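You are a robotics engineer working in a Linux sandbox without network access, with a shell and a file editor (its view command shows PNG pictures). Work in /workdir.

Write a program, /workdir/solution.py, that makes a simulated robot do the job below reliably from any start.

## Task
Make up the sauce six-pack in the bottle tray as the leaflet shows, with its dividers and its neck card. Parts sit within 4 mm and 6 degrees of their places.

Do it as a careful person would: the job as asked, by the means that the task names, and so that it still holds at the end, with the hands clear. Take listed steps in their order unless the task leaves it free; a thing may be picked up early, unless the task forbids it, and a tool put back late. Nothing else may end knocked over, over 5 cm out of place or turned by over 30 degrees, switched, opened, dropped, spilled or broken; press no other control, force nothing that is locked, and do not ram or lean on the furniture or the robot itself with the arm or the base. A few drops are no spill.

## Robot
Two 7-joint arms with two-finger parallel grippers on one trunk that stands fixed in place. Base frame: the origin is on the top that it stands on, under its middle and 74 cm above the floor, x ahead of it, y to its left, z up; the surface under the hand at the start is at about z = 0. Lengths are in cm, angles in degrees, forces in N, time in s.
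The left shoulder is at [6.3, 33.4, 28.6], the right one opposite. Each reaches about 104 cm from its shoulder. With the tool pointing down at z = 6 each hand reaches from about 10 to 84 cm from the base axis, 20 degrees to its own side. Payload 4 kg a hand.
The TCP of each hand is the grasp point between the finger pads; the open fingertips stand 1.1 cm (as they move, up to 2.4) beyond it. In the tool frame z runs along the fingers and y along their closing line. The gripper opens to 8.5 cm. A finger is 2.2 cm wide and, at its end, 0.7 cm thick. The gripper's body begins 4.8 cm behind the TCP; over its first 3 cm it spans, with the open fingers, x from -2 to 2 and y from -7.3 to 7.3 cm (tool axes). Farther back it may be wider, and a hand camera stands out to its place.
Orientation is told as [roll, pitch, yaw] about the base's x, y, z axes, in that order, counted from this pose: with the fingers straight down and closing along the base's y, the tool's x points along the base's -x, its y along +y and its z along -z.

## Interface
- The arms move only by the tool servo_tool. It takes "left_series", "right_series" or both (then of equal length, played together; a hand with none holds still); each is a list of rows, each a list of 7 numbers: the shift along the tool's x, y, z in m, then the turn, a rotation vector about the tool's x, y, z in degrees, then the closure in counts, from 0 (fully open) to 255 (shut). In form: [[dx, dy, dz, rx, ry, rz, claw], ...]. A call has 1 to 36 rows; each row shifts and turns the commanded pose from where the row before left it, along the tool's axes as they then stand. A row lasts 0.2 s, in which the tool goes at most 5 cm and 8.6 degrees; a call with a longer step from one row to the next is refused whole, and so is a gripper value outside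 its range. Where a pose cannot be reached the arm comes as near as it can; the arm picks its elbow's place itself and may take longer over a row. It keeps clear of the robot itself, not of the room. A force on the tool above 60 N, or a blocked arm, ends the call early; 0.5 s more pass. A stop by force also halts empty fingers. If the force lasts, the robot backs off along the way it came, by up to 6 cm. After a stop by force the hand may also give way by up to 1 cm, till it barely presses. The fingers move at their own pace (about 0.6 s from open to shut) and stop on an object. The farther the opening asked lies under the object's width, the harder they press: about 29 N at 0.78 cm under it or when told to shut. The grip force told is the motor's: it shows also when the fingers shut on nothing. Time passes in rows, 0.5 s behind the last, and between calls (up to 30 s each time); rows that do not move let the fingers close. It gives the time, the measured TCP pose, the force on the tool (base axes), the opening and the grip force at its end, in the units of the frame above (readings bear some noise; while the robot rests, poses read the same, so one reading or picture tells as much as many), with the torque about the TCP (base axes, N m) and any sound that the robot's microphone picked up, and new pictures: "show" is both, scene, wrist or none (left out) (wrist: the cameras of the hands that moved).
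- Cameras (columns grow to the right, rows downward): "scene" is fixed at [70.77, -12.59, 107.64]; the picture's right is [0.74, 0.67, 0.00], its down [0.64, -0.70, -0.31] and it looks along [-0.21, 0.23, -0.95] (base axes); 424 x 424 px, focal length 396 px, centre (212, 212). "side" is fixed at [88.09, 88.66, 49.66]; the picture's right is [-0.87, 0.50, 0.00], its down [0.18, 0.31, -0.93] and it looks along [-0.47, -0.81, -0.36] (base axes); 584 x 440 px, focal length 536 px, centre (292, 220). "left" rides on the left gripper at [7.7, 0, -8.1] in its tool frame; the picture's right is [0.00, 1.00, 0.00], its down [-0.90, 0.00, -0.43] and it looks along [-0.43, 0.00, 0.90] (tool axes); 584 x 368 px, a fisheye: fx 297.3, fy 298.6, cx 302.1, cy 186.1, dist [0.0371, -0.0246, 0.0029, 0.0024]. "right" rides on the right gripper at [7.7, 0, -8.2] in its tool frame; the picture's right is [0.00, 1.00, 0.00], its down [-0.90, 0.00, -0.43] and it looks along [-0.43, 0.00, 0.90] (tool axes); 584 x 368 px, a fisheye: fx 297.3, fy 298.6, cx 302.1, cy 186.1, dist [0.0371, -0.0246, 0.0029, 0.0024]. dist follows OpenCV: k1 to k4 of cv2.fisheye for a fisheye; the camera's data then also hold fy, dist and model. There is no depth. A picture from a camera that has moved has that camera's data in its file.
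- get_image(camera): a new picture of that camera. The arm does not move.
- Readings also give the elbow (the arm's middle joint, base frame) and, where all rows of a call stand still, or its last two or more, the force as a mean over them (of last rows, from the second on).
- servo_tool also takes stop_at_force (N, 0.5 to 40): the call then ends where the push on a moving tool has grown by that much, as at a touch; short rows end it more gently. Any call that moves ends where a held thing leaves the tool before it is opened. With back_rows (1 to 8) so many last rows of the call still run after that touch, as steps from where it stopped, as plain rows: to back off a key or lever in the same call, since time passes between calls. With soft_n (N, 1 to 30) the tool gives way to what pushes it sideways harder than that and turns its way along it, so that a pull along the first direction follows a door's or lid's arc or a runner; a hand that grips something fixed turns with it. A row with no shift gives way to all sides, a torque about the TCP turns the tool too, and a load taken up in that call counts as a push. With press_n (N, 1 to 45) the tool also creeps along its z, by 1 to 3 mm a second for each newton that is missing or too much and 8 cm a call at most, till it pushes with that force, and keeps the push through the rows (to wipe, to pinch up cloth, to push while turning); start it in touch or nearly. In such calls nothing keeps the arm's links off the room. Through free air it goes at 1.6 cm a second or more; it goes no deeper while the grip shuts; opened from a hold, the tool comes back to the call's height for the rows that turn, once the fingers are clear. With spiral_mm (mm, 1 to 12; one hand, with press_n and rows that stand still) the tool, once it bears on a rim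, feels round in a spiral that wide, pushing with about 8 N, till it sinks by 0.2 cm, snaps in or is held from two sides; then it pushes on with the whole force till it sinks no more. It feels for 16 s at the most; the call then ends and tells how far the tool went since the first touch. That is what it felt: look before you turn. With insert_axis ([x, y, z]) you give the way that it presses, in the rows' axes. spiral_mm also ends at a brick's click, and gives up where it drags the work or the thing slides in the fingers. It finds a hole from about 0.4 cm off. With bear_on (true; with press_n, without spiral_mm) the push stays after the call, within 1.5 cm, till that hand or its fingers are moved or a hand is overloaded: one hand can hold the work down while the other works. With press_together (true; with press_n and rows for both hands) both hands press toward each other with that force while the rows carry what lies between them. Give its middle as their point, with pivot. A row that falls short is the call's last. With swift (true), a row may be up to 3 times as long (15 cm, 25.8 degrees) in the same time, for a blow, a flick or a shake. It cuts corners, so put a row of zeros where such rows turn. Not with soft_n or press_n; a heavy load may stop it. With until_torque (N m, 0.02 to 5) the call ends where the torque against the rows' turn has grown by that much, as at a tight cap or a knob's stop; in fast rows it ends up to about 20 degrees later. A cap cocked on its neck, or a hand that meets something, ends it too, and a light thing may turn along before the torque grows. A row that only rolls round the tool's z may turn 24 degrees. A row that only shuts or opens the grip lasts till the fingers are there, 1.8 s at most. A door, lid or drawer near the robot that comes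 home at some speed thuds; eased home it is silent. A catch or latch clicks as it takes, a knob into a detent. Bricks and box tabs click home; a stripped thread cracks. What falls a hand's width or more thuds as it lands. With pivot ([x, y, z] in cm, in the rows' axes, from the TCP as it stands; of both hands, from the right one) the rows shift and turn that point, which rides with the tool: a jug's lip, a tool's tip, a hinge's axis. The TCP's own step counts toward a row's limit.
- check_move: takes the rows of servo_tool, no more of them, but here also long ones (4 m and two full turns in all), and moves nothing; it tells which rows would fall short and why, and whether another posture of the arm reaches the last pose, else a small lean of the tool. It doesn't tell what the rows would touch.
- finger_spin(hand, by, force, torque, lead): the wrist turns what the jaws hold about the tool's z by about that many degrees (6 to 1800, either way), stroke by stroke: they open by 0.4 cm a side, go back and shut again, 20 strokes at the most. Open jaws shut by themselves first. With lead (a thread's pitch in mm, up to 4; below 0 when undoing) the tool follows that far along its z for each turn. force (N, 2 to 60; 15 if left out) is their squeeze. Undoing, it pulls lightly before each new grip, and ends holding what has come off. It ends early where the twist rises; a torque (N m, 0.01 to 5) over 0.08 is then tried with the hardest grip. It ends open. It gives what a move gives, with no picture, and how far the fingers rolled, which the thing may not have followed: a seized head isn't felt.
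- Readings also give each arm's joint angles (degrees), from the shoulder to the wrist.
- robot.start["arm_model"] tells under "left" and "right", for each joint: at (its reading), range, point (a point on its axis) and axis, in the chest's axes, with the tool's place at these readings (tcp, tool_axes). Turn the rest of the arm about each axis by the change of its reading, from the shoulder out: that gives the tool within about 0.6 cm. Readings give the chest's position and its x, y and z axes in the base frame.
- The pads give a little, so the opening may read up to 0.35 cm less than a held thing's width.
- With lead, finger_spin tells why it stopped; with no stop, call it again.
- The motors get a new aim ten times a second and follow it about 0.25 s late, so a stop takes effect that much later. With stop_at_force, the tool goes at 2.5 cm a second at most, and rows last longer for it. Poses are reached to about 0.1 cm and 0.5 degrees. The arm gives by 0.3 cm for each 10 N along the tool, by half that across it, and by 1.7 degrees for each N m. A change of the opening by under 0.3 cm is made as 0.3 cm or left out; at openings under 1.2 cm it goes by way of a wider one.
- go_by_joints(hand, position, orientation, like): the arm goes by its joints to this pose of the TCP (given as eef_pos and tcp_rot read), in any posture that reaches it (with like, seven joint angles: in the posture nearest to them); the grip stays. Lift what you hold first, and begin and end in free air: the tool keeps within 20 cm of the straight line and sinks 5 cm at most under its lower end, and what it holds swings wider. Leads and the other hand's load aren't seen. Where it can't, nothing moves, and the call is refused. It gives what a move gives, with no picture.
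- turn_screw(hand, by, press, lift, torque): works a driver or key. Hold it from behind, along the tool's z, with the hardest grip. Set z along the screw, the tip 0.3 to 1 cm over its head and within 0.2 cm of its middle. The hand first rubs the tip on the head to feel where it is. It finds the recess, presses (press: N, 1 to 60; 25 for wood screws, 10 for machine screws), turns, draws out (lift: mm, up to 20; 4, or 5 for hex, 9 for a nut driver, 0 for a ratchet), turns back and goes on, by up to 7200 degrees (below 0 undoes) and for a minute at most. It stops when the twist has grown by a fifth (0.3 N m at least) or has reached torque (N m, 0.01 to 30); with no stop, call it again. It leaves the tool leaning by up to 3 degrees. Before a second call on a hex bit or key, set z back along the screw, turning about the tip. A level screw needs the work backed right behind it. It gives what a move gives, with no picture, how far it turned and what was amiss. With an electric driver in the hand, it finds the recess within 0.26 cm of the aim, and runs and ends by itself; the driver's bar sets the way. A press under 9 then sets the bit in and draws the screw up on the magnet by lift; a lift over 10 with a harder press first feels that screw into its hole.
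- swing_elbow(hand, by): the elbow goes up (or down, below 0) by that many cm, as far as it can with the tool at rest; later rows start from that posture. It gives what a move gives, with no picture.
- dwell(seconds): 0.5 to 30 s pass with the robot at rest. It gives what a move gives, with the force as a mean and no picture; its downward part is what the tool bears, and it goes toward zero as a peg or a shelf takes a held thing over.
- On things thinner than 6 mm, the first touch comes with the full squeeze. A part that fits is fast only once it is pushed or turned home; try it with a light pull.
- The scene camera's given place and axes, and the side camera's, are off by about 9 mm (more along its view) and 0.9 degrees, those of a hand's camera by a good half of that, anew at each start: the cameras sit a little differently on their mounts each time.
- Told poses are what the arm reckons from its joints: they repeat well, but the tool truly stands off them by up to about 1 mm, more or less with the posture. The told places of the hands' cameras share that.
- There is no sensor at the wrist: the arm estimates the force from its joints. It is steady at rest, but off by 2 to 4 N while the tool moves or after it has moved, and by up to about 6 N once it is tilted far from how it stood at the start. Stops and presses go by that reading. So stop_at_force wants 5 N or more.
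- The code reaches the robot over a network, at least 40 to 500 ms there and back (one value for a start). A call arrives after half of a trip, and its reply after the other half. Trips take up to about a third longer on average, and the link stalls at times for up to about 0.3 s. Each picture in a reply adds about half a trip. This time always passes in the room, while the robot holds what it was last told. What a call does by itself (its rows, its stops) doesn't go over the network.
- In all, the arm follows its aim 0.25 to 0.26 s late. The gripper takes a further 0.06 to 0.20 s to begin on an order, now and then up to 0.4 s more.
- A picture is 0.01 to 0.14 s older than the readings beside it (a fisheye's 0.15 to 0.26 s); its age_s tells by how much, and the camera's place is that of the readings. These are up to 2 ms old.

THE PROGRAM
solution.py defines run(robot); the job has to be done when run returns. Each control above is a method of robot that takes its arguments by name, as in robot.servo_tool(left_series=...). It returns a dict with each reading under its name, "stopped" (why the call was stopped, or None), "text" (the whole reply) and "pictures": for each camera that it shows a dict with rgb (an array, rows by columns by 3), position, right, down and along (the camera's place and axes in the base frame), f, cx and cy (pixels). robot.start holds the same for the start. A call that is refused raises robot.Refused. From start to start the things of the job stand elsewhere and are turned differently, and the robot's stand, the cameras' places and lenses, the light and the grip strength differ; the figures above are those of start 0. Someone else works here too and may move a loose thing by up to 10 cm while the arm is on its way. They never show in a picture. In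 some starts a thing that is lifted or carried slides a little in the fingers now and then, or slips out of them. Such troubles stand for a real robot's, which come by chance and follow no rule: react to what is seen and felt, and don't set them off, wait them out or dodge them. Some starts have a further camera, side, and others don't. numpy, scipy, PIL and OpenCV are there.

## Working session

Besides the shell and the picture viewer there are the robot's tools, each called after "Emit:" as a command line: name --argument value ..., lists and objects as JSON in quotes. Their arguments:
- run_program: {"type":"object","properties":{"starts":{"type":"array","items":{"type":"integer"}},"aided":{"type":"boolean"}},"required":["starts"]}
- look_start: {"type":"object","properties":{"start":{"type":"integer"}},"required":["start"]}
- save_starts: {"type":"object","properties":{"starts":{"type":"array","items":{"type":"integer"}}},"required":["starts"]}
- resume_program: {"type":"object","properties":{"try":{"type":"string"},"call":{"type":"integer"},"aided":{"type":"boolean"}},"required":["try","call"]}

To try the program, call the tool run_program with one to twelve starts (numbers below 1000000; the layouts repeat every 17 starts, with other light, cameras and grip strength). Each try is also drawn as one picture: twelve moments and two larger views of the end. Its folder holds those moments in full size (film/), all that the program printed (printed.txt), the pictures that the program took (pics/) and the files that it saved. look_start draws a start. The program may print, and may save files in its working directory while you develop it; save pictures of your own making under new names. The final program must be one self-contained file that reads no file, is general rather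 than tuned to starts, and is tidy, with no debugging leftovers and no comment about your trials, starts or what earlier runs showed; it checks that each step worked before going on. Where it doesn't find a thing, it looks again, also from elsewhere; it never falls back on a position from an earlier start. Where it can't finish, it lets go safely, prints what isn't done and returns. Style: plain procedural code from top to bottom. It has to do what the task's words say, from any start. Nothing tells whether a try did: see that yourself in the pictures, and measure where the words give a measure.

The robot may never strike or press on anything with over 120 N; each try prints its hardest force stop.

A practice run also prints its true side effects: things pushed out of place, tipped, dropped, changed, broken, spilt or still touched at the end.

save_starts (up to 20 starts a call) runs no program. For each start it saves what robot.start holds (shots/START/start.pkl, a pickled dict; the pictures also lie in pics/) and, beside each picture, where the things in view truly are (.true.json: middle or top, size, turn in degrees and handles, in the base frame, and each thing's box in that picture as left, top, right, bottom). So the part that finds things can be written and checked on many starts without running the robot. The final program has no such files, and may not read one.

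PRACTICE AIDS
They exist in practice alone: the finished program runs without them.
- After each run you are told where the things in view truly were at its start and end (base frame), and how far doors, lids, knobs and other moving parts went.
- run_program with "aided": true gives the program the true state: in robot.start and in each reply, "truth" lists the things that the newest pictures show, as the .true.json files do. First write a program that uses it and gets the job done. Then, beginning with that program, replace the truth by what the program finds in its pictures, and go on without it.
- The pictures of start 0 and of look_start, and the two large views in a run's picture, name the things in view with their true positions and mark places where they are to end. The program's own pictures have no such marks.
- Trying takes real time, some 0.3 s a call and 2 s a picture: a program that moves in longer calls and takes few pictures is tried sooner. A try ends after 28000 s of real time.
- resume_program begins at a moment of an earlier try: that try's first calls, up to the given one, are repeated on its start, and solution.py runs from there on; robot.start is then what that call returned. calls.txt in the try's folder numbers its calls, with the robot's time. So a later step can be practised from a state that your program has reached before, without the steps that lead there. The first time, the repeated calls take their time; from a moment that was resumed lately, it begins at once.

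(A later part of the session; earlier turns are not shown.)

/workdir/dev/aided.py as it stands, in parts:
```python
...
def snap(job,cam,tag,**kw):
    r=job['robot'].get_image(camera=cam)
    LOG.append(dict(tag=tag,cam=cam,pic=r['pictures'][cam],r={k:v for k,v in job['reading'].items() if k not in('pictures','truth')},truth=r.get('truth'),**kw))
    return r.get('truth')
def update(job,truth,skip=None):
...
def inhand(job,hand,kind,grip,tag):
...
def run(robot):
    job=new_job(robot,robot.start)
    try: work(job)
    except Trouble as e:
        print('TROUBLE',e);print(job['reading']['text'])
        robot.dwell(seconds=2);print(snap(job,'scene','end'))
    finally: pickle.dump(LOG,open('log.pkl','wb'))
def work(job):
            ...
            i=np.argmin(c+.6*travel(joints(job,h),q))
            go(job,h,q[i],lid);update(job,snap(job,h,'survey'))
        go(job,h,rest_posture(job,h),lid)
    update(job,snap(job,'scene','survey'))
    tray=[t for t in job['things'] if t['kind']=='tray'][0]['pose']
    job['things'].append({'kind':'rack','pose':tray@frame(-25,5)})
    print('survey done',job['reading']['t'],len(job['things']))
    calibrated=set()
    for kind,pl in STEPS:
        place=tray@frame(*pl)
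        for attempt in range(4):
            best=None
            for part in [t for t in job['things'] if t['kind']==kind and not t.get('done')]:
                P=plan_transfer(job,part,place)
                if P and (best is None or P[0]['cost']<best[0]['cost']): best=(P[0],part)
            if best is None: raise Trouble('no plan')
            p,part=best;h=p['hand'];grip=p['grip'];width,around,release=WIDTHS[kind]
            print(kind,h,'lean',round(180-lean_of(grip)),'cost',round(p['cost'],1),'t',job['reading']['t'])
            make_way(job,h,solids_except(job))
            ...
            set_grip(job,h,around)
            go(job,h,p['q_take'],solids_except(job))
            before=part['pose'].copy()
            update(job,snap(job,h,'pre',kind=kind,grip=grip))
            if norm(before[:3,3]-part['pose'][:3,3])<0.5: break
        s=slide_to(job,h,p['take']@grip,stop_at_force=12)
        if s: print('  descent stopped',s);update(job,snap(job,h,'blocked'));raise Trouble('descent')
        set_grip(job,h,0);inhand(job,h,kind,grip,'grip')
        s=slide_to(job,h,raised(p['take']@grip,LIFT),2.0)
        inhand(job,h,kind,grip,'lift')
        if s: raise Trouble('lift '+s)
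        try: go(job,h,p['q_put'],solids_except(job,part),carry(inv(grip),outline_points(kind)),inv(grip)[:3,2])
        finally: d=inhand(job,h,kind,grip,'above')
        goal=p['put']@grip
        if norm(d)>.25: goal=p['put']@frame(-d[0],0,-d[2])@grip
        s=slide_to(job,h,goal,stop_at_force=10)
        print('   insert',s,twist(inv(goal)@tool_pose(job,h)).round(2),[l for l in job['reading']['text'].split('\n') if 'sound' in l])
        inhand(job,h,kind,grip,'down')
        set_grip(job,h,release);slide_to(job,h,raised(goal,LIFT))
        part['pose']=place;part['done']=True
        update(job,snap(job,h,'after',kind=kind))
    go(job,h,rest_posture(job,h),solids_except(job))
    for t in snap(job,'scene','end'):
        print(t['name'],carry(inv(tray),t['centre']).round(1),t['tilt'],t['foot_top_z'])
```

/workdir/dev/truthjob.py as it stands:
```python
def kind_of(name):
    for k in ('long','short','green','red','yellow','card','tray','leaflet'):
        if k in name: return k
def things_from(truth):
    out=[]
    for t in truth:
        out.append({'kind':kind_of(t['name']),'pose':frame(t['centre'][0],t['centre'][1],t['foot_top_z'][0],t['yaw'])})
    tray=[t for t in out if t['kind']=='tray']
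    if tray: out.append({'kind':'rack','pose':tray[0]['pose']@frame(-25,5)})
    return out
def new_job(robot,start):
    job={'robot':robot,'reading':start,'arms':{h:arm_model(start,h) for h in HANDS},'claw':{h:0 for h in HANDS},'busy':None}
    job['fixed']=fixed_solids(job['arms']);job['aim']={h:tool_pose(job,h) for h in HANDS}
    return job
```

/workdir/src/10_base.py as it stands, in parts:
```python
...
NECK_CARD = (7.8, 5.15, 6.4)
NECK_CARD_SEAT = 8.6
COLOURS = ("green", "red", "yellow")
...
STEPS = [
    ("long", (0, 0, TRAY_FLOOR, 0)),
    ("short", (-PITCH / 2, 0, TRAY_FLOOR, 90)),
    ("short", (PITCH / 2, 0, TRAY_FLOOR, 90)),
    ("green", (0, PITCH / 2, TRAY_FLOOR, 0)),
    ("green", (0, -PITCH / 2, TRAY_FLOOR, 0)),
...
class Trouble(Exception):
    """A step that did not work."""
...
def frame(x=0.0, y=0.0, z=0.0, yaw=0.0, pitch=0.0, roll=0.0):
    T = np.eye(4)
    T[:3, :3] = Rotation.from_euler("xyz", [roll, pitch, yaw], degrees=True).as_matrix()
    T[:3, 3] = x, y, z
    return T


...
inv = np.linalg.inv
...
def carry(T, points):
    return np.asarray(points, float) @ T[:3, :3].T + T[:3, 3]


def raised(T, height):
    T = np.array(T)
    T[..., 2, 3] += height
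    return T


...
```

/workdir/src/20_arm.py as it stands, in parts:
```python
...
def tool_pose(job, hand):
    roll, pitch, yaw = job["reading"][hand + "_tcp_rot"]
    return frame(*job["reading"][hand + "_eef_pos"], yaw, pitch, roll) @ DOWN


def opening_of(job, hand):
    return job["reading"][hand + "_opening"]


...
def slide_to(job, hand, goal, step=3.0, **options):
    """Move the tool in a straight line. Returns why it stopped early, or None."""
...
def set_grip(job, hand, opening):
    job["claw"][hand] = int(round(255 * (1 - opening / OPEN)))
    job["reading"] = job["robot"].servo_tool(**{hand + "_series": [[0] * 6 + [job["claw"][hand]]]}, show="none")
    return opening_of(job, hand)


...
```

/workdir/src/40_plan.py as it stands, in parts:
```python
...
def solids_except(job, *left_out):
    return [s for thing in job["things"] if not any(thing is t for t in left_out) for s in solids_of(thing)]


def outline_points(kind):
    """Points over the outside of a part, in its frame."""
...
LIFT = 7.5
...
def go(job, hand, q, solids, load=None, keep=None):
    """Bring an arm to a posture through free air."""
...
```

Emit:
run_program --starts '[0,2]' --aided true

```text
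start 0: the program ran to its end; ended at 340 s after 196 calls; force stops 0; side effects: none; picture: runs/006_start0/film.png
truly, at the start (base frame, cm): long divider middle [31.0, -20.0, 3.5], turned 90.0 degrees; short divider middle [39.0, -20.0, 3.5], turned 90.0 degrees; short divider middle [35.0, -20.0, 3.5], turned 90.0 degrees; red sauce bottle middle [41.4, 20.9, 6.5], turned -20.0 degrees; red sauce bottle middle [58.2, 26.0, 6.5], turned -12.0 degrees; green sauce bottle middle [26.8, 43.4, 6.5], turned -167.0 degrees; green sauce bottle middle [33.3, 29.6, 6.5], turned 26.0 degrees; yellow sauce bottle middle [56.0, -2.1, 6.5], turned 148.0 degrees; yellow sauce bottle middle [48.3, 37.5, 6.5], turned -34.0 degrees; neck card middle [52.5, -20.0, 3.2], turned -161.0 degrees; bottle tray middle [40.0, 5.0, 2.6], turned 90.0 degrees; six-pack leaflet middle [18.2, 1.0, 13.3], turned 92.0 degrees
truly, at the end (base frame, cm): long divider middle [40.0, 5.0, 3.2], turned 90.0 degrees; short divider middle [40.0, 2.3, 3.2], turned 180.0 degrees; short divider middle [40.1, 7.6, 3.2], turned 180.0 degrees; red sauce bottle middle [37.3, 10.3, 6.7], turned -30.0 degrees; red sauce bottle middle [42.7, -0.3, 6.7], turned -30.0 degrees; green sauce bottle middle [42.7, 5.0, 6.7], turned 90.0 degrees; green sauce bottle middle [37.5, 5.0, 6.7], turned -30.0 degrees; yellow sauce bottle middle [37.4, -0.3, 6.7], turned 120.0 degrees; yellow sauce bottle middle [42.7, 10.4, 6.7], turned -60.0 degrees; neck card middle [40.1, 5.0, 12.5], turned -90.0 degrees
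 tilt 0 open 2.55 29.3 F [-0.5, 0.5, -1.3] 
red left lean 0 cost 0.5 t 243.3
   grip t 252.9 off [-0.03  0.04  0.03] tilt 0 open 2.55 28.9 F [0.1, 0.4, 0.3] 
   lift t 254.4 off [0.02 0.01 0.  ] tilt 0 open 2.55 28.3 F [0.8, 1.0, -2.0] 
   above t 258.1 off [ 0.02  0.03 -0.09] tilt 0 open 2.55 28.9 F [0.7, 2.0, -1.8] 
   insert None [-0.01  0.   -0.01  0.2  -0.   -0.  ] []
   down t 261.9 off [-0.01 -0.03 -0.06] tilt 0 open 2.55 28.9 F [0.7, 1.2, 0.8] 
yellow left lean 0 cost 1.1 t 264.2
   grip t 274.8 off [ 0.03 -0.01  0.1 ] tilt 0 open 2.55 29.2 F [-0.7, 0.8, 0.2] 
   lift t 276.4 off [-0.03  0.07  0.01] tilt 0 open 2.55 28.9 F [-0.1, 0.6, -1.8] 
   above t 279.9 off [ 0.   -0.    0.01] tilt 0 open 2.55 29.5 F [-0.5, 1.0, -1.4] 
   insert None [-0.03 -0.03 -0.04 -0.1   0.1   0.  ] []
   down t 283.7 off [-0.04  0.06  0.01] tilt 0 open 2.55 28.5 F [0.2, 0.9, -0.9] 
yellow left lean 0 cost 1.2 t 286.1
   grip t 296.1 off [-0.    0.04  0.09] tilt 0 open 2.55 28.6 F [-0.6, 0.4, 0.4] 
   lift t 297.6 off [0.01 0.07 0.03] tilt 0 open 2.55 28.5 F [-0.1, 0.3, -1.9] 
   above t 300.3 off [-0.05  0.07  0.06] tilt 1 open 2.55 28.6 F [0.2, 0.6, -1.9] 
   insert None [ 0.03 -0.02  0.02  0.1   0.2  -0.1 ] []
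   down t 304.1 off [-0.01  0.12  0.07] tilt 1 open 2.55 28.2 F [0.1, 0.1, -0.4] 
card left lean 0 cost 2.7 t 306.6
   grip t 318.0 off [-0.01  0.    0.03] tilt 0 open 0.29 24.5 F [-0.4, 0.0, 0.2] 
   lift t 319.6 off [0.   0.04 0.01] tilt 0 open 0.29 24.3 F [0.7, -0.5, -1.8] 
   above t 324.5 off [-0.01  0.01  0.06] tilt 0 open 0.29 24.5 F [0.2, -1.0, 0.5] 
   insert stopped in row 3 (left hand): the force on the tool changed by as much as was asked; the commanded pose now lies on the row's line, as far along as the tool got [-0.04  0.02 -0.58 -0.1   0.2   0.1 ] []
   down t 328.6 off [-0.03 -0.03  0.01] tilt 0 open 0.29 24.9 F [-0.4, 1.1, 1.0] 
   MOVED card [40.   5.   8.6] -> {'name': 'neck card', 'centre': [40.1, 5.0, 12.5], 'size': [15.6, 10.3, 6.4], 'yaw': -90.0, 'tilt': 0, 'foot_top_z': [9.3, 15.8]}
long divider [0.  0.  3.2] 0 [0.3, 6.1]
short divider [-2.7  0.   3.2] 0 [0.3, 6.1]
short divider [ 2.6 -0.1  3.2] 0 [0.3, 6.1]
red sauce bottle [5.3 2.7 6.7] 0 [0.3, 13.2]
red sauce bottle [-5.3 -2.7  6.7] 0 [0.3, 13.2]
green sauce bottle [ 0.  -2.7  6.7] 0 [0.3, 13.2]
green sauce bottle [-0.   2.5  6.7] 0 [0.3, 13.2]
yellow sauce bottle [-5.3  2.6  6.7] 0 [0.3, 13.2]
yellow sauce bottle [ 5.4 -2.7  6.7] 0 [0.3, 13.2]
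neck card [ 0.  -0.1 12.5] 0 [9.3, 15.8]

start 2: the program ran to its end; ended at 132 s after 66 calls; force stops 0; side effects: none; picture: runs/006_start2/film.png
truly, at the start (base frame, cm): long divider middle [29.0, 50.0, 3.5], turned -90.0 degrees; short divider middle [21.0, 50.0, 3.5], turned -90.0 degrees; short divider middle [25.0, 50.0, 3.5], turned -90.0 degrees; red sauce bottle middle [10.3, 20.7, 6.5], turned -161.0 degrees; red sauce bottle middle [11.2, 13.1, 6.5], turned -94.0 degrees; green sauce bottle middle [4.2, -16.7, 6.5], turned -152.0 degrees; green sauce bottle middle [25.0, -6.8, 6.5], turned 123.0 degrees; yellow sauce bottle middle [35.9, 27.1, 6.5], turned 62.0 degrees; yellow sauce bottle middle [29.4, 9.4, 6.5], turned 43.0 degrees; neck card middle [6.9, 48.5, 3.2], turned -99.0 degrees; six-pack leaflet middle [51.2, 20.9, 13.3], turned -92.0 degrees; bottle tray middle [20.0, 25.0, 2.6], turned -90.0 degrees
truly, at the end (base frame, cm): long divider middle [20.0, 24.9, 3.2], turned 90.0 degrees; short divider middle [21.2, 50.3, 3.5], turned -90.0 degrees; short divider middle [19.9, 27.6, 3.2], turned -180.0 degrees; red sauce bottle middle [10.3, 20.7, 6.5], turned -161.0 degrees; red sauce bottle middle [11.2, 13.1, 6.5], turned -94.0 degrees; green sauce bottle middle [4.2, -16.7, 6.5], turned -152.0 degrees; green sauce bottle middle [25.0, -6.8, 6.5], turned 123.0 degrees; yellow sauce bottle middle [35.9, 27.1, 6.5], turned 62.0 degrees; yellow sauce bottle middle [29.4, 9.4, 6.5], turned 43.0 degrees; neck card middle [6.9, 48.5, 3.2], turned -99.0 degrees; bottle tray middle [20.0, 25.0, 2.6], turned -90.0 degrees; six-pack leaflet middle [51.2, 20.9, 13.3], turned -92.0 degrees
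; the commanded pose is now the measured one
t: 128.4
left_eef_pos: [20.93, 52.51, 13.63]
left_tcp_rot: [0.2, -19.8, -90.2]
left_ft_force: [-1.5, 4.0, 0.5]
left_torque: [-0.38, -0.16, 0.0]
left_opening: 0.0
left_grip_force: 34.5
left_joint angles: [-62.3, 20.5, 2.0, 122.9, -11.3, 55.1, -17.6]
left_elbow: [12.4, 46.31, 68.0]
right_eef_pos: [-0.53, -57.87, 47.31]
right_tcp_rot: [4.9, 1.0, 152.0]
right_ft_force: [1.9, -0.9, 2.4]
right_torque: [0.22, 0.22, -0.19]
right_opening: 8.53
right_grip_force: 0.1
right_joint angles: [-98.2, -10.2, 4.9, 85.1, 1.1, 100.1, 75.3]
right_elbow: [6.5, -25.61, 70.01]
left joints allow a turn about the tool's z of: [300.0, -230.0]
chest position: [0.02, 0.0, 28.6]
chest axes: [[1.0, 0.0, 0.0], [0.0, 1.0, 0.0], [0.0, 0.0, 1.0]]
stopped in row 4 (left hand): the held thing left the tool; the commanded pose is now the measured one
[{'name': 'long divider', 'centre': [20.0, 24.9, 3.2], 'size': [17.2, 0.3, 5.8], 'yaw': 90.0, 'tilt': 0, 'foot_top_z': [0.3, 6.1]}, {'name': 'short divider', 'centre': [21.2, 50.3, 3.5], 'size': [11.9, 0.3, 5.8], 'yaw': -90.0, 'tilt': 4, 'foot_top_z': [0.6, 6.4]}, {'name': 'short divider', 'centre': [19.9, 27.6, 3.2], 'size': [11.9, 0.3, 5.8], 'yaw': -180.0, 'tilt': 0, 'foot_top_z': [0.3, 6.1]}, {'name': 'red sauce bottle', 'centre': [10.3, 20.7, 6.5], 'size': [4.6, 4.6, 12.9], 'yaw': -161.0, 'tilt': 0, 'foot_top_z': [0.0, 12.9]}, {'name': 'red sauce bottle', 'centre': [11.2, 13.1, 6.5], 'size': [4.6, 4.6, 12.9], 'yaw': -94.0, 'tilt': 0, 'foot_top_z': [0.0, 12.9]}, {'name': 'green sauce bottle', 'centre': [4.2, -16.7, 6.5], 'size': [4.6, 4.6, 12.9], 'yaw': -152.0, 'tilt': 0, 'foot_top_z': [0.0, 12.9]}, {'name': 'green sauce bottle', 'centre': [25.0, -6.8, 6.5], 'size': [4.6, 4.6, 12.9], 'yaw': 123.0, 'tilt': 0, 'foot_top_z':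 [0.0, 12.9]}, {'name': 'yellow sauce bottle', 'centre': [35.9, 27.1, 6.5], 'size': [4.6, 4.6, 12.9], 'yaw': 62.0, 'tilt': 0, 'foot_top_z': [0.0, 12.9]}, {'name': 'yellow sauce bottle', 'centre': [29.4, 9.4, 6.5], 'size': [4.6, 4.6, 12.9], 'yaw': 43.0, 'tilt': 0, 'foot_top_z': [0.0, 12.9]}, {'name': 'neck card', 'centre': [6.9, 48.5, 3.2], 'size': [15.6, 10.3, 6.4], 'yaw': -99.0, 'tilt': 0, 'foot_top_z': [0.0, 6.4]}, {'name': 'bottle tray', 'centre': [20.0, 25.0, 2.6], 'size': [16.2, 10.9, 5.2], 'yaw': -90.0, 'tilt': 0, 'foot_top_z': [0.0, 5.2]}, {'name': 'six-pack leaflet', 'centre': [51.2, 20.9, 13.3], 'size': [42.0, 19.3, 26.5], 'yaw': -92.0, 'tilt': 0, 'foot_top_z': [0.0, 26.5]}]
```

```bash
cd /workdir; head -24 runs/006_start2/printed.txt | cut -c1-200; head -24 runs/006_start0/printed.txt | cut -c1-200; ls -la --time-style=full-iso runs/006_start*/{solution.py,log.pkl,film.png}; cat runs/006_start2/calls.txt | tail -22 | tr '\n' ';'
```

```text
survey done 31.9 13
long left lean 20 cost 6.4 t 31.9
   grip t 69.2 off [-0.02  0.05  0.04] tilt 0 open 0.27 37.2 F [0.0, 1.4, 1.6] 
   lift t 71.0 off [ 0.05  0.02 -0.02] tilt 0 open 0.27 37.5 F [0.4, 4.0, 1.4] 
   above t 75.9 off [-0.12 -0.01 -0.35] tilt 4 open 0.27 37.9 F [-0.1, 1.1, -1.0] SLID
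   insert stopped in row 3 (left hand): the force on the tool changed by as much as was asked; the commanded pose now lies on the row's line, as far along as the tool got [-0.14 -0.03 -0.35  0.03 -0.7
   down t 80.0 off [-0.06  0.02 -0.39] tilt 3 open 0.27 37.6 F [-1.6, 0.7, 2.7] SLID
short left lean 20 cost 5.4 t 83.0
   grip t 98.5 off [ 0.01 -0.01 -0.02] tilt 0 open 0.27 37.7 F [0.2, 3.3, 2.2] 
   lift t 100.3 off [-0.03  0.04 -0.05] tilt 0 open 0.27 37.4 F [-0.6, 3.8, 0.2] 
   above t 103.3 off [-0.02  0.05 -0.04] tilt 0 open 0.27 37.9 F [0.9, 1.6, 0.4] 
   insert None [ 0.06 -0.02 -0.03 -0.07  0.2  -0.09] []
   down t 107.3 off [-0.04 -0.03 -0.05] tilt 0 open 0.27 37.3 F [-0.7, 2.4, -0.2] 
short left lean 20 cost 4.7 t 110.1
   grip t 126.6 off [ 0.02  0.02 -0.01] tilt 0 open 0.27 37.6 F [1.6, 3.7, 0.3] 
   lift t 128.4 off [-0.26  0.24 -7.48] tilt 4 open 0.0 34.5 F [-1.5, 4.0, 0.5] SLID
TROUBLE lift stopped in row 4 (left hand): the held thing left the tool; the commanded pose is now the measured one
t: 128.4
left_eef_pos: [20.93, 52.51, 13.63]
left_tcp_rot: [0.2, -19.8, -90.2]
left_ft_force: [-1.5, 4.0, 0.5]
left_torque: [-0.38, -0.16, 0.0]
left_opening: 0.0
left_grip_force: 34.5
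survey done 31.1 13
long right lean 0 cost 2.4 t 31.1
   grip t 73.8 off [ 0.01  0.02 -0.03] tilt 0 open 0.29 24.2 F [-0.3, 1.2, -4.2] 
   lift t 75.4 off [ 0.02  0.   -0.04] tilt 0 open 0.29 24.0 F [2.4, -1.2, -1.3] 
   above t 78.2 off [0.06 0.   0.01] tilt 0 open 0.29 23.6 F [1.6, -0.3, -1.2] 
   insert None [ 0.02  0.02  0.04  0.1  -0.   -0.2 ] []
   down t 82.0 off [ 0.02 -0.02  0.04] tilt 0 open 0.29 24.1 F [0.5, 0.4, -1.4] 
short right lean 0 cost 2.7 t 84.8
   grip t 93.6 off [ 0.    0.05 -0.01] tilt 0 open 0.29 23.7 F [1.1, 0.9, -2.1] 
   lift t 95.2 off [-0.06  0.01  0.01] tilt 0 open 0.29 23.6 F [1.3, 0.6, -2.5] 
   above t 99.6 off [-0.    0.02  0.01] tilt 0 open 0.29 23.6 F [0.1, -1.0, -3.5] 
   insert None [-0.03 -0.    0.03  0.2   0.    0.1 ] []
   down t 103.3 off [ 0.07 -0.04  0.03] tilt 0 open 0.29 24.2 F [1.0, 0.5, -0.4] 
short right lean 0 cost 2.4 t 105.7
   grip t 116.0 off [0.02 0.07 0.01] tilt 0 open 0.29 23.6 F [1.8, 0.4, -1.2] 
   lift t 117.8 off [-0.   -0.01 -0.07] tilt 0 open 0.29 24.2 F [1.3, 0.7, -1.0] 
   above t 121.8 off [0.06 0.05 0.03] tilt 0 open 0.29 23.6 F [1.9, 1.3, -1.3] 
   insert None [ 0.01 -0.03 -0.01 -0.2   0.1   0.2 ] []
   down t 125.6 off [ 0.01  0.06 -0.01] tilt 0 open 0.29 24.1 F [1.1, 0.2, -3.3] 
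green right lean 0 cost 1.0 t 128.0
   grip t 140.5 off [-0.04  0.06  0.04] tilt 0 open 2.55 28.8 F [1.8, 0.9, -0.7] 
   lift t 142.1 off [ 0.05  0.07 -0.06] tilt 0 open 2.55 28.7 F [1.2, 1.5, -3.9] 
   above t 146.7 off [-0.04  0.07 -0.04] tilt 1 open 2.55 28.7 F [0.9, 0.2, -3.3] 
   insert None [-0.04  0.02 -0.02 -0.1   0.   -0.3 ] []
-rw-r--r-- 1 agent agent  1035780 1970-01-01 00:00:00.000000000 +0000 runs/006_start0/film.png
-rw-r--r-- 1 agent agent 49090568 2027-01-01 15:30:37.608429710 +0000 runs/006_start0/log.pkl
-rw-r--r-- 1 agent agent    30993 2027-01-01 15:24:56.113020630 +0000 runs/006_start0/solution.py
-rw-r--r-- 1 agent agent  1082017 1970-01-01 00:00:00.000000000 +0000 runs/006_start2/film.png
-rw-r--r-- 1 agent agent 17302044 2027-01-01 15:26:52.064420197 +0000 runs/006_start2/log.pkl
-rw-r--r-- 1 agent agent    30993 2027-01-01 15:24:55.076415263 +0000 runs/006_start2/solution.py
45 97.2 s servo_tool;46 98.5 s servo_tool;47 98.7 s get_image;48 100.3 s servo_tool;49 100.5 s get_image;50 103.3 s go_by_joints;51 103.5 s get_image;52 107.3 s servo_tool;53 107.5 s get_image;54 108.8 s servo_tool;55 110.1 s servo_tool;56 110.3 s get_image;57 111.7 s servo_tool;58 121.3 s go_by_joints;59 121.5 s get_image;60 125.3 s servo_tool;61 126.6 s servo_tool;62 126.8 s get_image;63 128.4 s servo_tool;64 128.6 s get_image;65 131.4 s dwell;66 131.7 s get_image;
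```

View /workdir/runs/006_start0/film.png

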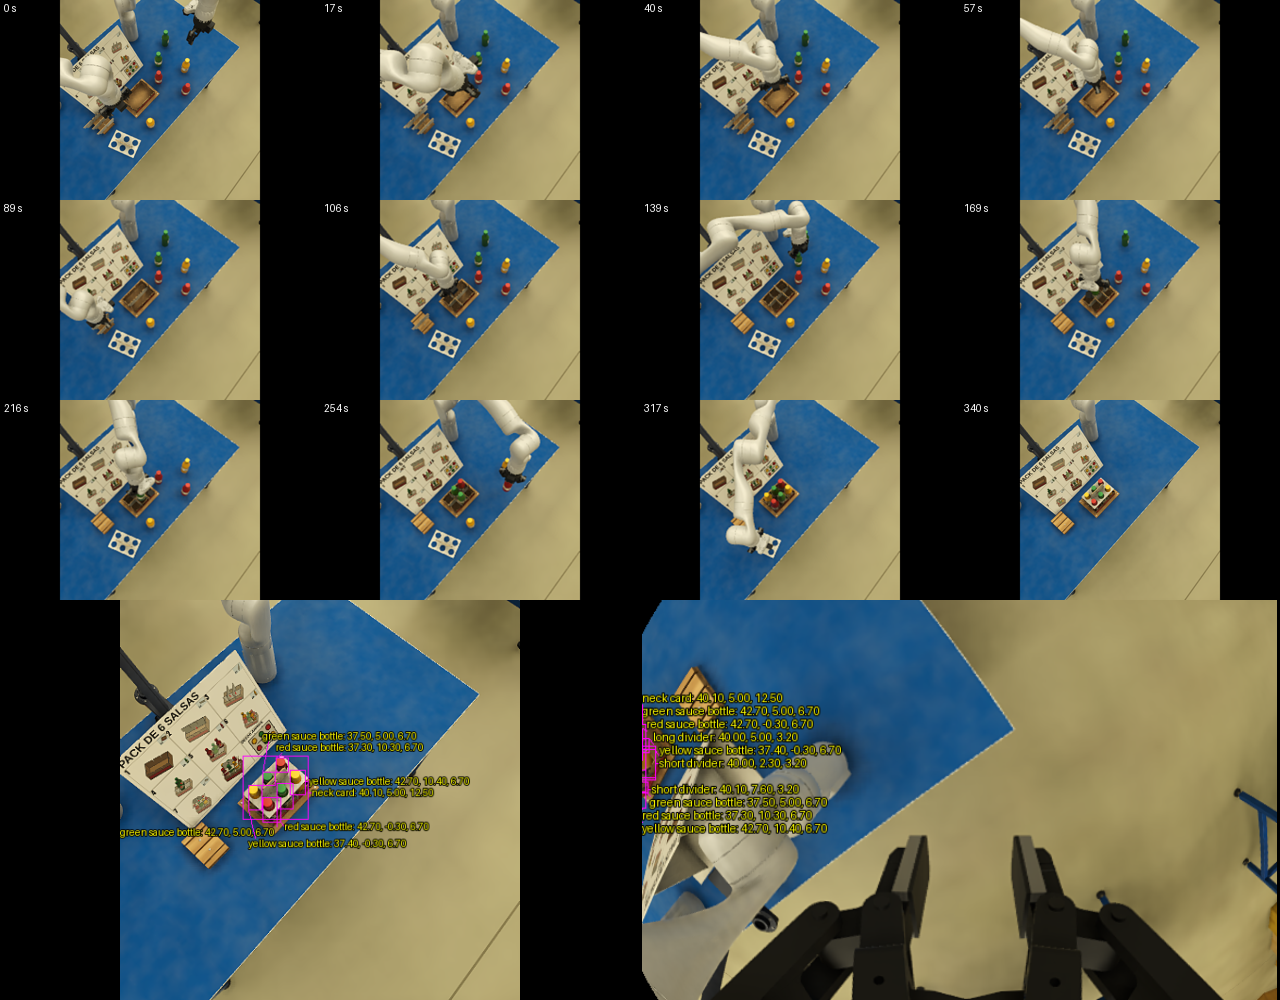

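```bash
cd /workdir
sed -i 's/^NECK_CARD_SEAT = 8.6/NECK_CARD_SEAT = 9.3/' src/10_base.py
python3 - <<'E'
s=open('dev/aided.py').read()
s=s.replace("LOG=[]\n","LOG=[]\n_f=open('log.txt','w')\n_print=print\ndef print(*a): _print(*a,file=_f,flush=True)\n")
s=s.replace("""    for kind,pl in STEPS:
        place=tray@frame(*pl)
        for attempt""","""    todo=list(STEPS);fails=0
    while todo:
        kind,pl=todo[0]
        place=tray@frame(*pl)
        for attempt""")
a=s.index("        s=slide_to(job,h,raised(p['take']@grip,LIFT),2.0)")
b=s.index("        goal=p['put']@grip\n")
s=s[:a]+"""        try:
            s=slide_to(job,h,raised(p['take']@grip,LIFT),2.0)
            if s: raise Trouble('lift '+s)
            inhand(job,h,kind,grip,'lift')
            go(job,h,p['q_put'],solids_except(job,part),carry(inv(grip),outline_points(kind)),inv(grip)[:3,2])
            d=inhand(job,h,kind,grip,'above')
            if opening_of(job,h)<0.1: raise Trouble('empty')
        except Trouble as e:
            T=tool_pose(job,h)@inv(grip)
            print('  LOST',e,'from',p['take'][:3,3].round(1),'at',T[:3,3].round(1),'t',job['reading']['t'],[l for l in job['reading']['text'].split('\\n') if 'ound' in l or 'hud' in l])
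            job['reading']=robot.dwell(seconds=1);set_grip(job,h,around)
            tr=snap(job,h,'lost',kind=kind);update(job,tr);tr=snap(job,'scene','lost');update(job,tr)
            fails+=1
            if fails>5 or any(t['tilt']>12 for t in tr): raise
            continue
        todo.pop(0)
"""+s[b:]
s=s.replace("print('   insert',s,","print('   insert',s and s[:70],")
s=s.replace("""print('TROUBLE',e);print(job['reading']['text'])
        robot.dwell(seconds=2);print(snap(job,'scene','end'))""","""print('TROUBLE',e)""")
s=s.replace("goal=p['put']@frame(-d[0],0,-d[2])@grip","goal=p['put']@frame(-d[0]*(1.8 if kind in COLOURS else 1.2),0,-d[2])@grip")
s=s.replace("""'->',t)""","""'->',t['centre'],t['yaw'],'tilt',t['tilt'],'t',job['reading']['t'])""")
open('dev/aided.py','w').write(s)
E
cat src/10_base.py src/20_arm.py src/40_plan.py dev/truthjob.py dev/aided.py > solution.py; df -h /workdir | tail -1
```

```text
/dev/vda        252G  1.6G   80G   2% /
```

Emit:
run_program --starts '[1,3,4,5,6,7,8,10,13,14]' --aided true

```text
start 1: the program ran to its end; ended at 340 s after 191 calls; force stops 0; side effects: none; picture: runs/007_start1/film.png
truly, at the start (base frame, cm): long divider middle [21.9, -0.7, 3.5], turned 45.0 degrees; short divider middle [27.6, -6.4, 3.5], turned 45.0 degrees; short divider middle [24.7, -3.5, 3.5], turned 45.0 degrees; red sauce bottle middle [63.6, 48.1, 6.5], turned -82.0 degrees; red sauce bottle middle [52.7, 1.5, 6.5], turned -107.0 degrees; green sauce bottle middle [53.1, 29.5, 6.5], turned 155.0 degrees; green sauce bottle middle [62.0, 18.8, 6.5], turned -171.0 degrees; yellow sauce bottle middle [69.4, 9.1, 6.5], turned -23.0 degrees; yellow sauce bottle middle [71.3, 21.3, 6.5], turned -3.0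 degrees; neck card middle [34.5, -15.8, 3.2], turned 132.0 degrees; six-pack leaflet middle [23.0, 24.2, 13.3], turned 41.0 degrees; bottle tray middle [46.0, 10.6, 2.6], turned 45.0 degrees
truly, at the end (base frame, cm): long divider middle [46.0, 10.4, 3.2], turned 45.0 degrees; short divider middle [47.9, 12.3, 3.2], turned 135.0 degrees; short divider middle [44.1, 8.6, 3.2], turned 135.0 degrees; red sauce bottle middle [44.2, 5.0, 6.7], turned -135.0 degrees; red sauce bottle middle [48.0, 16.1, 6.7], turned -105.0 degrees; green sauce bottle middle [44.1, 12.4, 6.7], turned 135.0 degrees; green sauce bottle middle [47.9, 8.8, 6.7], turned -165.0 degrees; yellow sauce bottle middle [51.7, 12.4, 6.7], turned -75.0 degrees; yellow sauce bottle middle [40.4, 8.7, 6.7], turned -46.0 degrees; neck card middle [46.0, 10.6, 12.5], turned -135.0 degrees

start 3: the program ran to its end; ended at 506 s after 235 calls; force stops 0; side effects: none; picture: runs/007_start3/film.png
truly, at the start (base frame, cm): long divider middle [31.0, -20.0, 3.5], turned 90.0 degrees; short divider middle [39.0, -20.0, 3.5], turned 90.0 degrees; short divider middle [35.0, -20.0, 3.5], turned 90.0 degrees; red sauce bottle middle [44.1, 36.5, 6.5], turned -125.0 degrees; red sauce bottle middle [20.1, 29.4, 6.5], turned 93.0 degrees; green sauce bottle middle [50.7, 46.9, 6.5], turned -145.0 degrees; green sauce bottle middle [50.1, 11.7, 6.5], turned -155.0 degrees; yellow sauce bottle middle [34.9, 45.9, 6.5], turned -117.0 degrees; yellow sauce bottle middle [35.8, 20.9, 6.5], turned 126.0 degrees; neck card middle [49.9, -14.0, 3.2], turned -47.0 degrees; six-pack leaflet middle [17.1, -2.6, 13.3], turned 94.0 degrees; bottle tray middle [40.0, 5.0, 2.6], turned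 90.0 degrees
truly, at the end (base frame, cm): long divider middle [39.9, 5.0, 3.2], turned 90.0 degrees; short divider middle [39.8, 2.3, 3.2], turned 180.0 degrees; short divider middle [39.9, 7.6, 3.2], turned 180.0 degrees; red sauce bottle middle [37.5, 10.3, 6.7], turned -149.0 degrees; red sauce bottle middle [42.6, -0.4, 6.7], turned -2.0 degrees; green sauce bottle middle [42.7, 5.0, 6.7], turned 149.0 degrees; green sauce bottle middle [37.4, 5.0, 6.7], turned -179.0 degrees; yellow sauce bottle middle [42.7, 10.4, 6.7], turned -120.0 degrees; yellow sauce bottle middle [37.2, -0.2, 6.7], turned 150.0 degrees; neck card middle [40.0, 5.0, 12.5], turned -91.0 degrees

start 4: the program ran to its end; ended at 202 s after 137 calls; force stops 0; side effects: none; picture: runs/007_start4/film.png
truly, at the start (base frame, cm): long divider middle [14.8, -7.8, 3.5], turned 45.0 degrees; short divider middle [20.5, -13.4, 3.5], turned 45.0 degrees; short divider middle [17.7, -10.6, 3.5], turned 45.0 degrees; red sauce bottle middle [51.5, 8.6, 6.5], turned 81.0 degrees; red sauce bottle middle [57.2, 34.9, 6.5], turned 108.0 degrees; green sauce bottle middle [58.3, 13.4, 6.5], turned -37.0 degrees; green sauce bottle middle [52.7, 45.5, 6.5], turned -90.0 degrees; yellow sauce bottle middle [49.5, -9.9, 6.5], turned -36.0 degrees; yellow sauce bottle middle [76.1, 15.0, 6.5], turned -109.0 degrees; neck card middle [29.4, -20.0, 3.2], turned 145.0 degrees; six-pack leaflet middle [24.0, 24.8, 13.3], turned 45.0 degrees; bottle tray middle [38.9, 3.5, 2.6], turned 45.0 degrees
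truly, at the end (base frame, cm): long divider middle [38.9, 3.5, 3.2], turned 45.0 degrees; short divider middle [40.7, 5.4, 3.2], turned 135.0 degrees; short divider middle [37.0, 1.6, 3.2], turned 135.0 degrees; red sauce bottle middle [40.8, 9.1, 6.7], turned 74.0 degrees; red sauce bottle middle [50.6, 18.4, 2.3], turned 141.0 degrees; green sauce bottle middle [37.0, 5.3, 6.7], turned -42.0 degrees; green sauce bottle middle [40.8, 1.6, 6.7], turned -108.0 degrees; yellow sauce bottle middle [49.5, -9.9, 6.5], turned -36.0 degrees; yellow sauce bottle middle [76.1, 15.0, 6.5], turned -109.0 degrees; neck card middle [29.4, -20.0, 3.2], turned 145.0 degrees; bottle tray middle [38.9, 3.5, 2.6], turned 45.0 degrees; six-pack leaflet middle [24.0, 24.8, 13.3], turned 45.0 degrees

start 5: the program ran to its end; ended at 300 s after 143 calls; force stops 0; side effects: none; picture: runs/007_start5/film.png
truly, at the start (base frame, cm): long divider middle [29.0, 50.0, 3.5], turned -90.0 degrees; short divider middle [21.0, 50.0, 3.5], turned -90.0 degrees; short divider middle [25.0, 50.0, 3.5], turned -90.0 degrees; red sauce bottle middle [41.0, -4.1, 6.5], turned -131.0 degrees; red sauce bottle middle [25.2, -16.3, 6.5], turned -119.0 degrees; green sauce bottle middle [10.7, 11.4, 6.5], turned 173.0 degrees; green sauce bottle middle [7.9, 21.9, 6.5], turned -137.0 degrees; yellow sauce bottle middle [25.2, -8.0, 6.5], turned -39.0 degrees; yellow sauce bottle middle [27.7, 3.9, 6.5], turned -168.0 degrees; neck card middle [6.0, 46.9, 3.2], turned -13.0 degrees; six-pack leaflet middle [47.2, 37.0, 13.3], turned -76.0 degrees; bottle tray middle [20.0, 25.0, 2.6], turned -90.0 degrees
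truly, at the end (base frame, cm): long divider middle [20.0, 25.0, 3.2], turned 90.0 degrees; short divider middle [20.0, 22.3, 3.2], turned -180.0 degrees; short divider middle [20.0, 27.7, 3.2], turned -180.0 degrees; red sauce bottle middle [22.7, 19.7, 6.7], turned -90.0 degrees; red sauce bottle middle [33.7, 6.8, 2.3], turned -155.0 degrees; green sauce bottle middle [22.7, 25.0, 6.7], turned 180.0 degrees; green sauce bottle middle [17.4, 24.9, 6.7], turned -90.0 degrees; yellow sauce bottle middle [25.2, -8.0, 6.5], turned -39.0 degrees; yellow sauce bottle middle [27.7, 3.9, 6.5], turned -168.0 degrees; neck card middle [6.0, 46.9, 3.2], turned -13.0 degrees; bottle tray middle [20.0, 25.0, 2.6], turned -90.0 degrees; six-pack leaflet middle [47.2, 37.0, 13.3], turned -76.0 degrees

start 6: the program ran to its end; ended at 294 s after 186 calls; force stops 0; side effects: none; picture: runs/007_start6/film.png
truly, at the start (base frame, cm): long divider middle [55.9, 43.1, 3.5], turned -135.0 degrees; short divider middle [50.2, 48.8, 3.5], turned -135.0 degrees; short divider middle [53.0, 46.0, 3.5], turned -135.0 degrees; red sauce bottle middle [23.3, -1.5, 6.5], turned -144.0 degrees; red sauce bottle middle [1.5, 17.0, 6.5], turned 5.0 degrees; green sauce bottle middle [9.9, 8.7, 6.5], turned -35.0 degrees; green sauce bottle middle [22.2, 17.3, 6.5], turned 41.0 degrees; yellow sauce bottle middle [36.9, 20.5, 6.5], turned 95.0 degrees; yellow sauce bottle middle [15.2, 1.1, 6.5], turned 6.0 degrees; neck card middle [27.9, 50.3, 3.2], turned -178.0 degrees; six-pack leaflet middle [50.0, 8.5, 13.3], turned -131.0 degrees; bottle tray middle [31.8, 31.8, 2.6], turned -135.0 degrees
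truly, at the end (base frame, cm): long divider middle [31.8, 31.7, 3.2], turned -135.0 degrees; short divider middle [33.7, 33.5, 3.2], turned 135.0 degrees; short divider middle [30.0, 29.8, 3.2], turned 135.0 degrees; red sauce bottle middle [30.0, 26.1, 6.7], turned -75.0 degrees; red sauce bottle middle [33.6, 37.4, 6.7], turned 73.0 degrees; green sauce bottle middle [33.8, 30.0, 6.7], turned 10.0 degrees; green sauce bottle middle [30.0, 33.8, 6.7], turned 75.0 degrees; yellow sauce bottle middle [37.5, 33.6, 6.7], turned 105.0 degrees; yellow sauce bottle middle [26.1, 30.0, 6.7], turned 15.0 degrees; neck card middle [31.8, 31.8, 12.5], turned -135.0 degrees

start 7: the program ran to its end; ended at 453 s after 203 calls; force stops 0; side effects: none; picture: runs/007_start7/film.png
truly, at the start (base frame, cm): long divider middle [29.0, 50.0, 3.5], turned -90.0 degrees; short divider middle [21.0, 50.0, 3.5], turned -90.0 degrees; short divider middle [25.0, 50.0, 3.5], turned -90.0 degrees; red sauce bottle middle [5.7, 11.7, 6.5], turned 135.0 degrees; red sauce bottle middle [31.7, 21.6, 6.5], turned 45.0 degrees; green sauce bottle middle [15.4, -18.1, 6.5], turned -172.0 degrees; green sauce bottle middle [6.4, 23.7, 6.5], turned 54.0 degrees; yellow sauce bottle middle [32.7, 6.2, 6.5], turned 60.0 degrees; yellow sauce bottle middle [23.1, 5.9, 6.5], turned -71.0 degrees; neck card middle [5.9, 54.8, 3.2], turned 84.0 degrees; six-pack leaflet middle [47.7, 34.9, 13.3], turned -90.0 degrees; bottle tray middle [20.0, 25.0, 2.6], turned -90.0 degrees
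truly, at the end (base frame, cm): long divider middle [20.0, 25.0, 3.2], turned 90.0 degrees; short divider middle [20.1, 22.3, 3.2], turned 180.0 degrees; short divider middle [20.0, 27.6, 3.2], turned -180.0 degrees; red sauce bottle middle [17.4, 30.2, 6.7], turned 90.0 degrees; red sauce bottle middle [22.6, 19.7, 6.7], turned 30.0 degrees; green sauce bottle middle [22.7, 25.1, 6.7], turned -150.0 degrees; green sauce bottle middle [17.3, 25.0, 6.7], turned 149.0 degrees; yellow sauce bottle middle [22.7, 30.3, 6.7], turned 60.0 degrees; yellow sauce bottle middle [17.4, 19.6, 6.7], turned -60.0 degrees; neck card middle [20.0, 25.0, 12.5], turned -90.0 degrees

start 8: the program ran to its end; ended at 393 s after 197 calls; force stops 0; side effects: none; picture: runs/007_start8/film.png
truly, at the start (base frame, cm): long divider middle [31.0, -40.0, 3.5], turned 90.0 degrees; short divider middle [39.0, -40.0, 3.5], turned 90.0 degrees; short divider middle [35.0, -40.0, 3.5], turned 90.0 degrees; red sauce bottle middle [56.3, -18.7, 6.5], turned 3.0 degrees; red sauce bottle middle [45.5, 13.7, 6.5], turned 108.0 degrees; green sauce bottle middle [26.6, 24.0, 6.5], turned 4.0 degrees; green sauce bottle middle [36.4, 9.6, 6.5], turned -162.0 degrees; yellow sauce bottle middle [50.9, -3.3, 6.5], turned -47.0 degrees; yellow sauce bottle middle [48.4, 30.6, 6.5], turned -54.0 degrees; neck card middle [49.2, -47.6, 3.2], turned -107.0 degrees; bottle tray middle [40.0, -15.0, 2.6], turned 90.0 degrees; six-pack leaflet middle [20.1, -3.8, 13.3], turned 91.0 degrees
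truly, at the end (base frame, cm): long divider middle [40.0, -15.0, 3.2], turned 90.0 degrees; short divider middle [40.0, -17.6, 3.2], turned 180.0 degrees; short divider middle [40.0, -12.3, 3.2], turned 180.0 degrees; red sauce bottle middle [37.3, -9.7, 6.7], turned 0.0 degrees; red sauce bottle middle [42.6, -20.3, 6.7], turned 30.0 degrees; green sauce bottle middle [42.6, -15.0, 6.7], turned -30.0 degrees; green sauce bottle middle [37.4, -15.0, 6.7], turned 150.0 degrees; yellow sauce bottle middle [37.3, -20.4, 6.7], turned -90.0 degrees; yellow sauce bottle middle [42.7, -9.7, 6.7], turned -120.0 degrees; neck card middle [40.0, -15.0, 12.5], turned -90.0 degrees

start 10: the program ran to its end; ended at 378 s after 204 calls; force stops 0; side effects: none; picture: runs/007_start10/film.png
truly, at the start (base frame, cm): long divider middle [29.0, 50.0, 3.5], turned -90.0 degrees; short divider middle [21.0, 50.0, 3.5], turned -90.0 degrees; short divider middle [25.0, 50.0, 3.5], turned -90.0 degrees; red sauce bottle middle [4.7, 14.9, 6.5], turned 84.0 degrees; red sauce bottle middle [24.3, -9.4, 6.5], turned 41.0 degrees; green sauce bottle middle [8.7, 3.1, 6.5], turned 164.0 degrees; green sauce bottle middle [26.3, 7.2, 6.5], turned 10.0 degrees; yellow sauce bottle middle [33.1, 31.3, 6.5], turned -19.0 degrees; yellow sauce bottle middle [45.0, 0.8, 6.5], turned -14.0 degrees; neck card middle [7.8, 47.2, 3.2], turned 175.0 degrees; six-pack leaflet middle [49.4, 35.9, 13.3], turned -87.0 degrees; bottle tray middle [20.0, 25.0, 2.6], turned -90.0 degrees
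truly, at the end (base frame, cm): long divider middle [20.0, 25.0, 3.2], turned 90.0 degrees; short divider middle [20.0, 22.4, 3.2], turned -180.0 degrees; short divider middle [20.0, 27.6, 3.2], turned -180.0 degrees; red sauce bottle middle [22.6, 19.7, 6.7], turned 60.0 degrees; red sauce bottle middle [17.3, 30.4, 6.7], turned 31.0 degrees; green sauce bottle middle [17.5, 25.0, 6.7], turned 120.0 degrees; green sauce bottle middle [22.7, 24.9, 6.7], turned 29.0 degrees; yellow sauce bottle middle [17.4, 19.7, 6.7], turned 30.0 degrees; yellow sauce bottle middle [22.6, 30.3, 6.7], turned 0.0 degrees; neck card middle [20.0, 25.0, 12.5], turned 90.0 degrees

start 13: the program ran to its end; ended at 318 s after 184 calls; force stops 0; side effects: none; picture: runs/007_start13/film.png
truly, at the start (base frame, cm): long divider middle [7.8, -14.9, 3.5], turned 45.0 degrees; short divider middle [13.4, -20.5, 3.5], turned 45.0 degrees; short divider middle [10.6, -17.7, 3.5], turned 45.0 degrees; red sauce bottle middle [44.6, 9.4, 6.5], turned -114.0 degrees; red sauce bottle middle [60.6, 8.0, 6.5], turned 27.0 degrees; green sauce bottle middle [53.7, 2.2, 6.5], turned -159.0 degrees; green sauce bottle middle [40.4, -16.3, 6.5], turned -85.0 degrees; yellow sauce bottle middle [51.1, -11.1, 6.5], turned 1.0 degrees; yellow sauce bottle middle [61.9, 21.4, 6.5], turned -145.0 degrees; neck card middle [27.0, -32.5, 3.2], turned -130.0 degrees; six-pack leaflet middle [19.5, 19.5, 13.3], turned 45.0 degrees; bottle tray middle [31.8, -3.5, 2.6], turned 45.0 degrees
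truly, at the end (base frame, cm): long divider middle [31.8, -3.4, 3.2], turned 45.0 degrees; short divider middle [33.7, -1.6, 3.2], turned 135.0 degrees; short divider middle [30.0, -5.3, 3.2], turned 135.0 degrees; red sauce bottle middle [33.7, 2.1, 6.7], turned -135.0 degrees; red sauce bottle middle [29.9, -9.1, 6.7], turned 15.0 degrees; green sauce bottle middle [30.0, -1.7, 6.7], turned 166.0 degrees; green sauce bottle middle [33.7, -5.4, 6.7], turned -105.0 degrees; yellow sauce bottle middle [26.2, -5.3, 6.7], turned -15.0 degrees; yellow sauce bottle middle [37.4, -1.6, 6.7], turned 165.0 degrees; neck card middle [31.8, -3.5, 12.5], turned -135.0 degrees

start 14: the program ran to its end; ended at 367 s after 211 calls; force stops 0; side effects: none; picture: runs/007_start14/film.png
truly, at the start (base frame, cm): long divider middle [11.0, 0.0, 3.5], turned 90.0 degrees; short divider middle [19.0, 0.0, 3.5], turned 90.0 degrees; short divider middle [15.0, 0.0, 3.5], turned 90.0 degrees; red sauce bottle middle [18.6, 41.1, 6.5], turned -23.0 degrees; red sauce bottle middle [9.8, 20.6, 6.5], turned -121.0 degrees; green sauce bottle middle [-5.2, 56.7, 6.5], turned 102.0 degrees; green sauce bottle middle [34.7, 27.3, 6.5], turned -62.0 degrees; yellow sauce bottle middle [5.0, 53.8, 6.5], turned 81.0 degrees; yellow sauce bottle middle [16.0, 67.7, 6.5], turned -120.0 degrees; neck card middle [30.4, 2.8, 3.2], turned -14.0 degrees; bottle tray middle [20.0, 25.0, 2.6], turned 90.0 degrees
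truly, at the end (base frame, cm): long divider middle [20.0, 25.0, 3.2], turned 90.0 degrees; short divider middle [20.0, 22.4, 3.2], turned 180.0 degrees; short divider middle [20.1, 27.6, 3.2], turned 0.0 degrees; red sauce bottle middle [22.6, 19.7, 6.7], turned -30.0 degrees; red sauce bottle middle [17.3, 30.2, 6.7], turned -150.0 degrees; green sauce bottle middle [22.7, 25.0, 6.7], turned 61.0 degrees; green sauce bottle middle [17.4, 25.0, 6.7], turned -30.0 degrees; yellow sauce bottle middle [22.7, 30.2, 6.7], turned 90.0 degrees; yellow sauce bottle middle [17.4, 19.8, 6.7], turned 150.0 degrees; neck card middle [20.0, 25.0, 12.5], turned -90.0 degrees
```

```bash
cd /workdir; for d in runs/007_*; do echo $d; grep -E 'SLID|MOVED|LOST|TROUBLE|stopped' $d/log.txt | cut -c1-190; done
```

```text
runs/007_start1
   above t 141.8 off [ 0.01 -0.17 -0.39] tilt 5 open 0.28 26.6 F [-0.6, 0.4, -0.6] SLID
   down t 145.7 off [-0.02 -0.13 -0.36] tilt 4 open 0.28 26.9 F [0.5, -0.1, 7.1] SLID
runs/007_start10
runs/007_start13
runs/007_start14
runs/007_start3
  LOST lift stopped in row 4 (right hand): the held thing left the tool; the commanded pose is now the measured one from [ 39.  -20.    0.6] at [ 39.  -20.    8.1] t 115.0 []
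  LOST lift stopped in row 4 (left hand): the held thing left the tool; the commanded pose is now the measured one from [50.7 46.9  0. ] at [50.7 46.9  7.6] t 267.0 []
   MOVED green [50.7 46.9  0. ] -> [50.5, 47.4, 6.5] -150.0 tilt 0 t 270.5
   down t 371.2 off [-0.08  0.08 -0.32] tilt 0 open 2.56 41.2 F [-2.2, -0.7, 5.8] SLID
  LOST lift stopped in row 4 (right hand): the held thing left the tool; the commanded pose is now the measured one from [35.8 20.9  0. ] at [35.9 20.9  7.5] t 392.9 []
runs/007_start4
   above t 136.0 off [-0.15 -0.02 -0.35] tilt 1 open 2.56 39.8 F [-1.3, -0.3, -1.8] SLID
   down t 139.6 off [-0.15 -0.04 -0.31] tilt 1 open 2.56 40.2 F [-0.8, -0.2, -2.2] SLID
   lift t 153.4 off [-0.02 -0.   -0.38] tilt 0 open 2.56 39.8 F [-0.7, 0.8, -2.9] SLID
   above t 158.9 off [ 0.    0.02 -0.47] tilt 0 open 2.56 39.6 F [-0.8, -0.3, -0.2] SLID
   down t 162.4 off [ 0.06 -0.07 -0.31] tilt 0 open 2.56 40.1 F [-1.2, 0.3, -0.7] SLID
  LOST the left arm did not arrive (stopped (left hand): the held thing left the tool; the commanded pose is now the measured one) from [57.2 34.9  0. ] at [56.3 21.   9.5] t 199.0 []
   MOVED red [57.2 34.9  0. ] -> [50.6, 18.4, 2.3] 141.0 tilt 90 t 202.0
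   MOVED red [50.6 18.4 -0.7] -> [50.6, 18.4, 2.3] 141.0 tilt 90 t 202.0
TROUBLE the left arm did not arrive (stopped (left hand): the held thing left the tool; the commanded pose is now the measured one)
runs/007_start5
  LOST the right arm did not arrive (stopped (right hand): the held thing left the tool; the commanded pose is now the measured one) from [ 25.2 -16.3   0. ] at [37.8  0.8 10.3] t 295.3 ['he
   MOVED red [ 25.2 -16.3   0. ] -> [33.7, 6.8, 2.3] -155.0 tilt 90 t 298.7
   MOVED red [33.7  6.8 -0.9] -> [33.7, 6.8, 2.3] -155.0 tilt 90 t 298.7
TROUBLE the right arm did not arrive (stopped (right hand): the held thing left the tool; the commanded pose is now the measured one)
runs/007_start6
   above t 75.5 off [ 0.03 -0.04 -0.4 ] tilt 0 open 0.27 26.0 F [1.5, 0.5, -0.8] SLID
   down t 79.1 off [-0.03  0.05 -0.4 ] tilt 0 open 0.27 26.0 F [-0.6, -0.1, 1.5] SLID
   lift t 116.2 off [-0.05  0.   -0.27] tilt 3 open 0.27 25.8 F [-0.1, 1.8, -1.1] SLID
   above t 119.6 off [-0.   -0.03 -0.29] tilt 3 open 0.27 25.1 F [0.0, 0.7, -0.2] SLID
   down t 123.2 off [-0.    0.05 -0.33] tilt 2 open 0.27 26.1 F [0.9, 0.7, 5.2] SLID
   above t 214.6 off [-0.18  0.04 -0.31] tilt 1 open 2.57 30.8 F [1.7, -0.4, -2.4] SLID
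   down t 218.4 off [-0.13  0.04 -0.27] tilt 1 open 2.57 31.2 F [1.6, 0.5, -2.0] SLID
runs/007_start7
runs/007_start8
```

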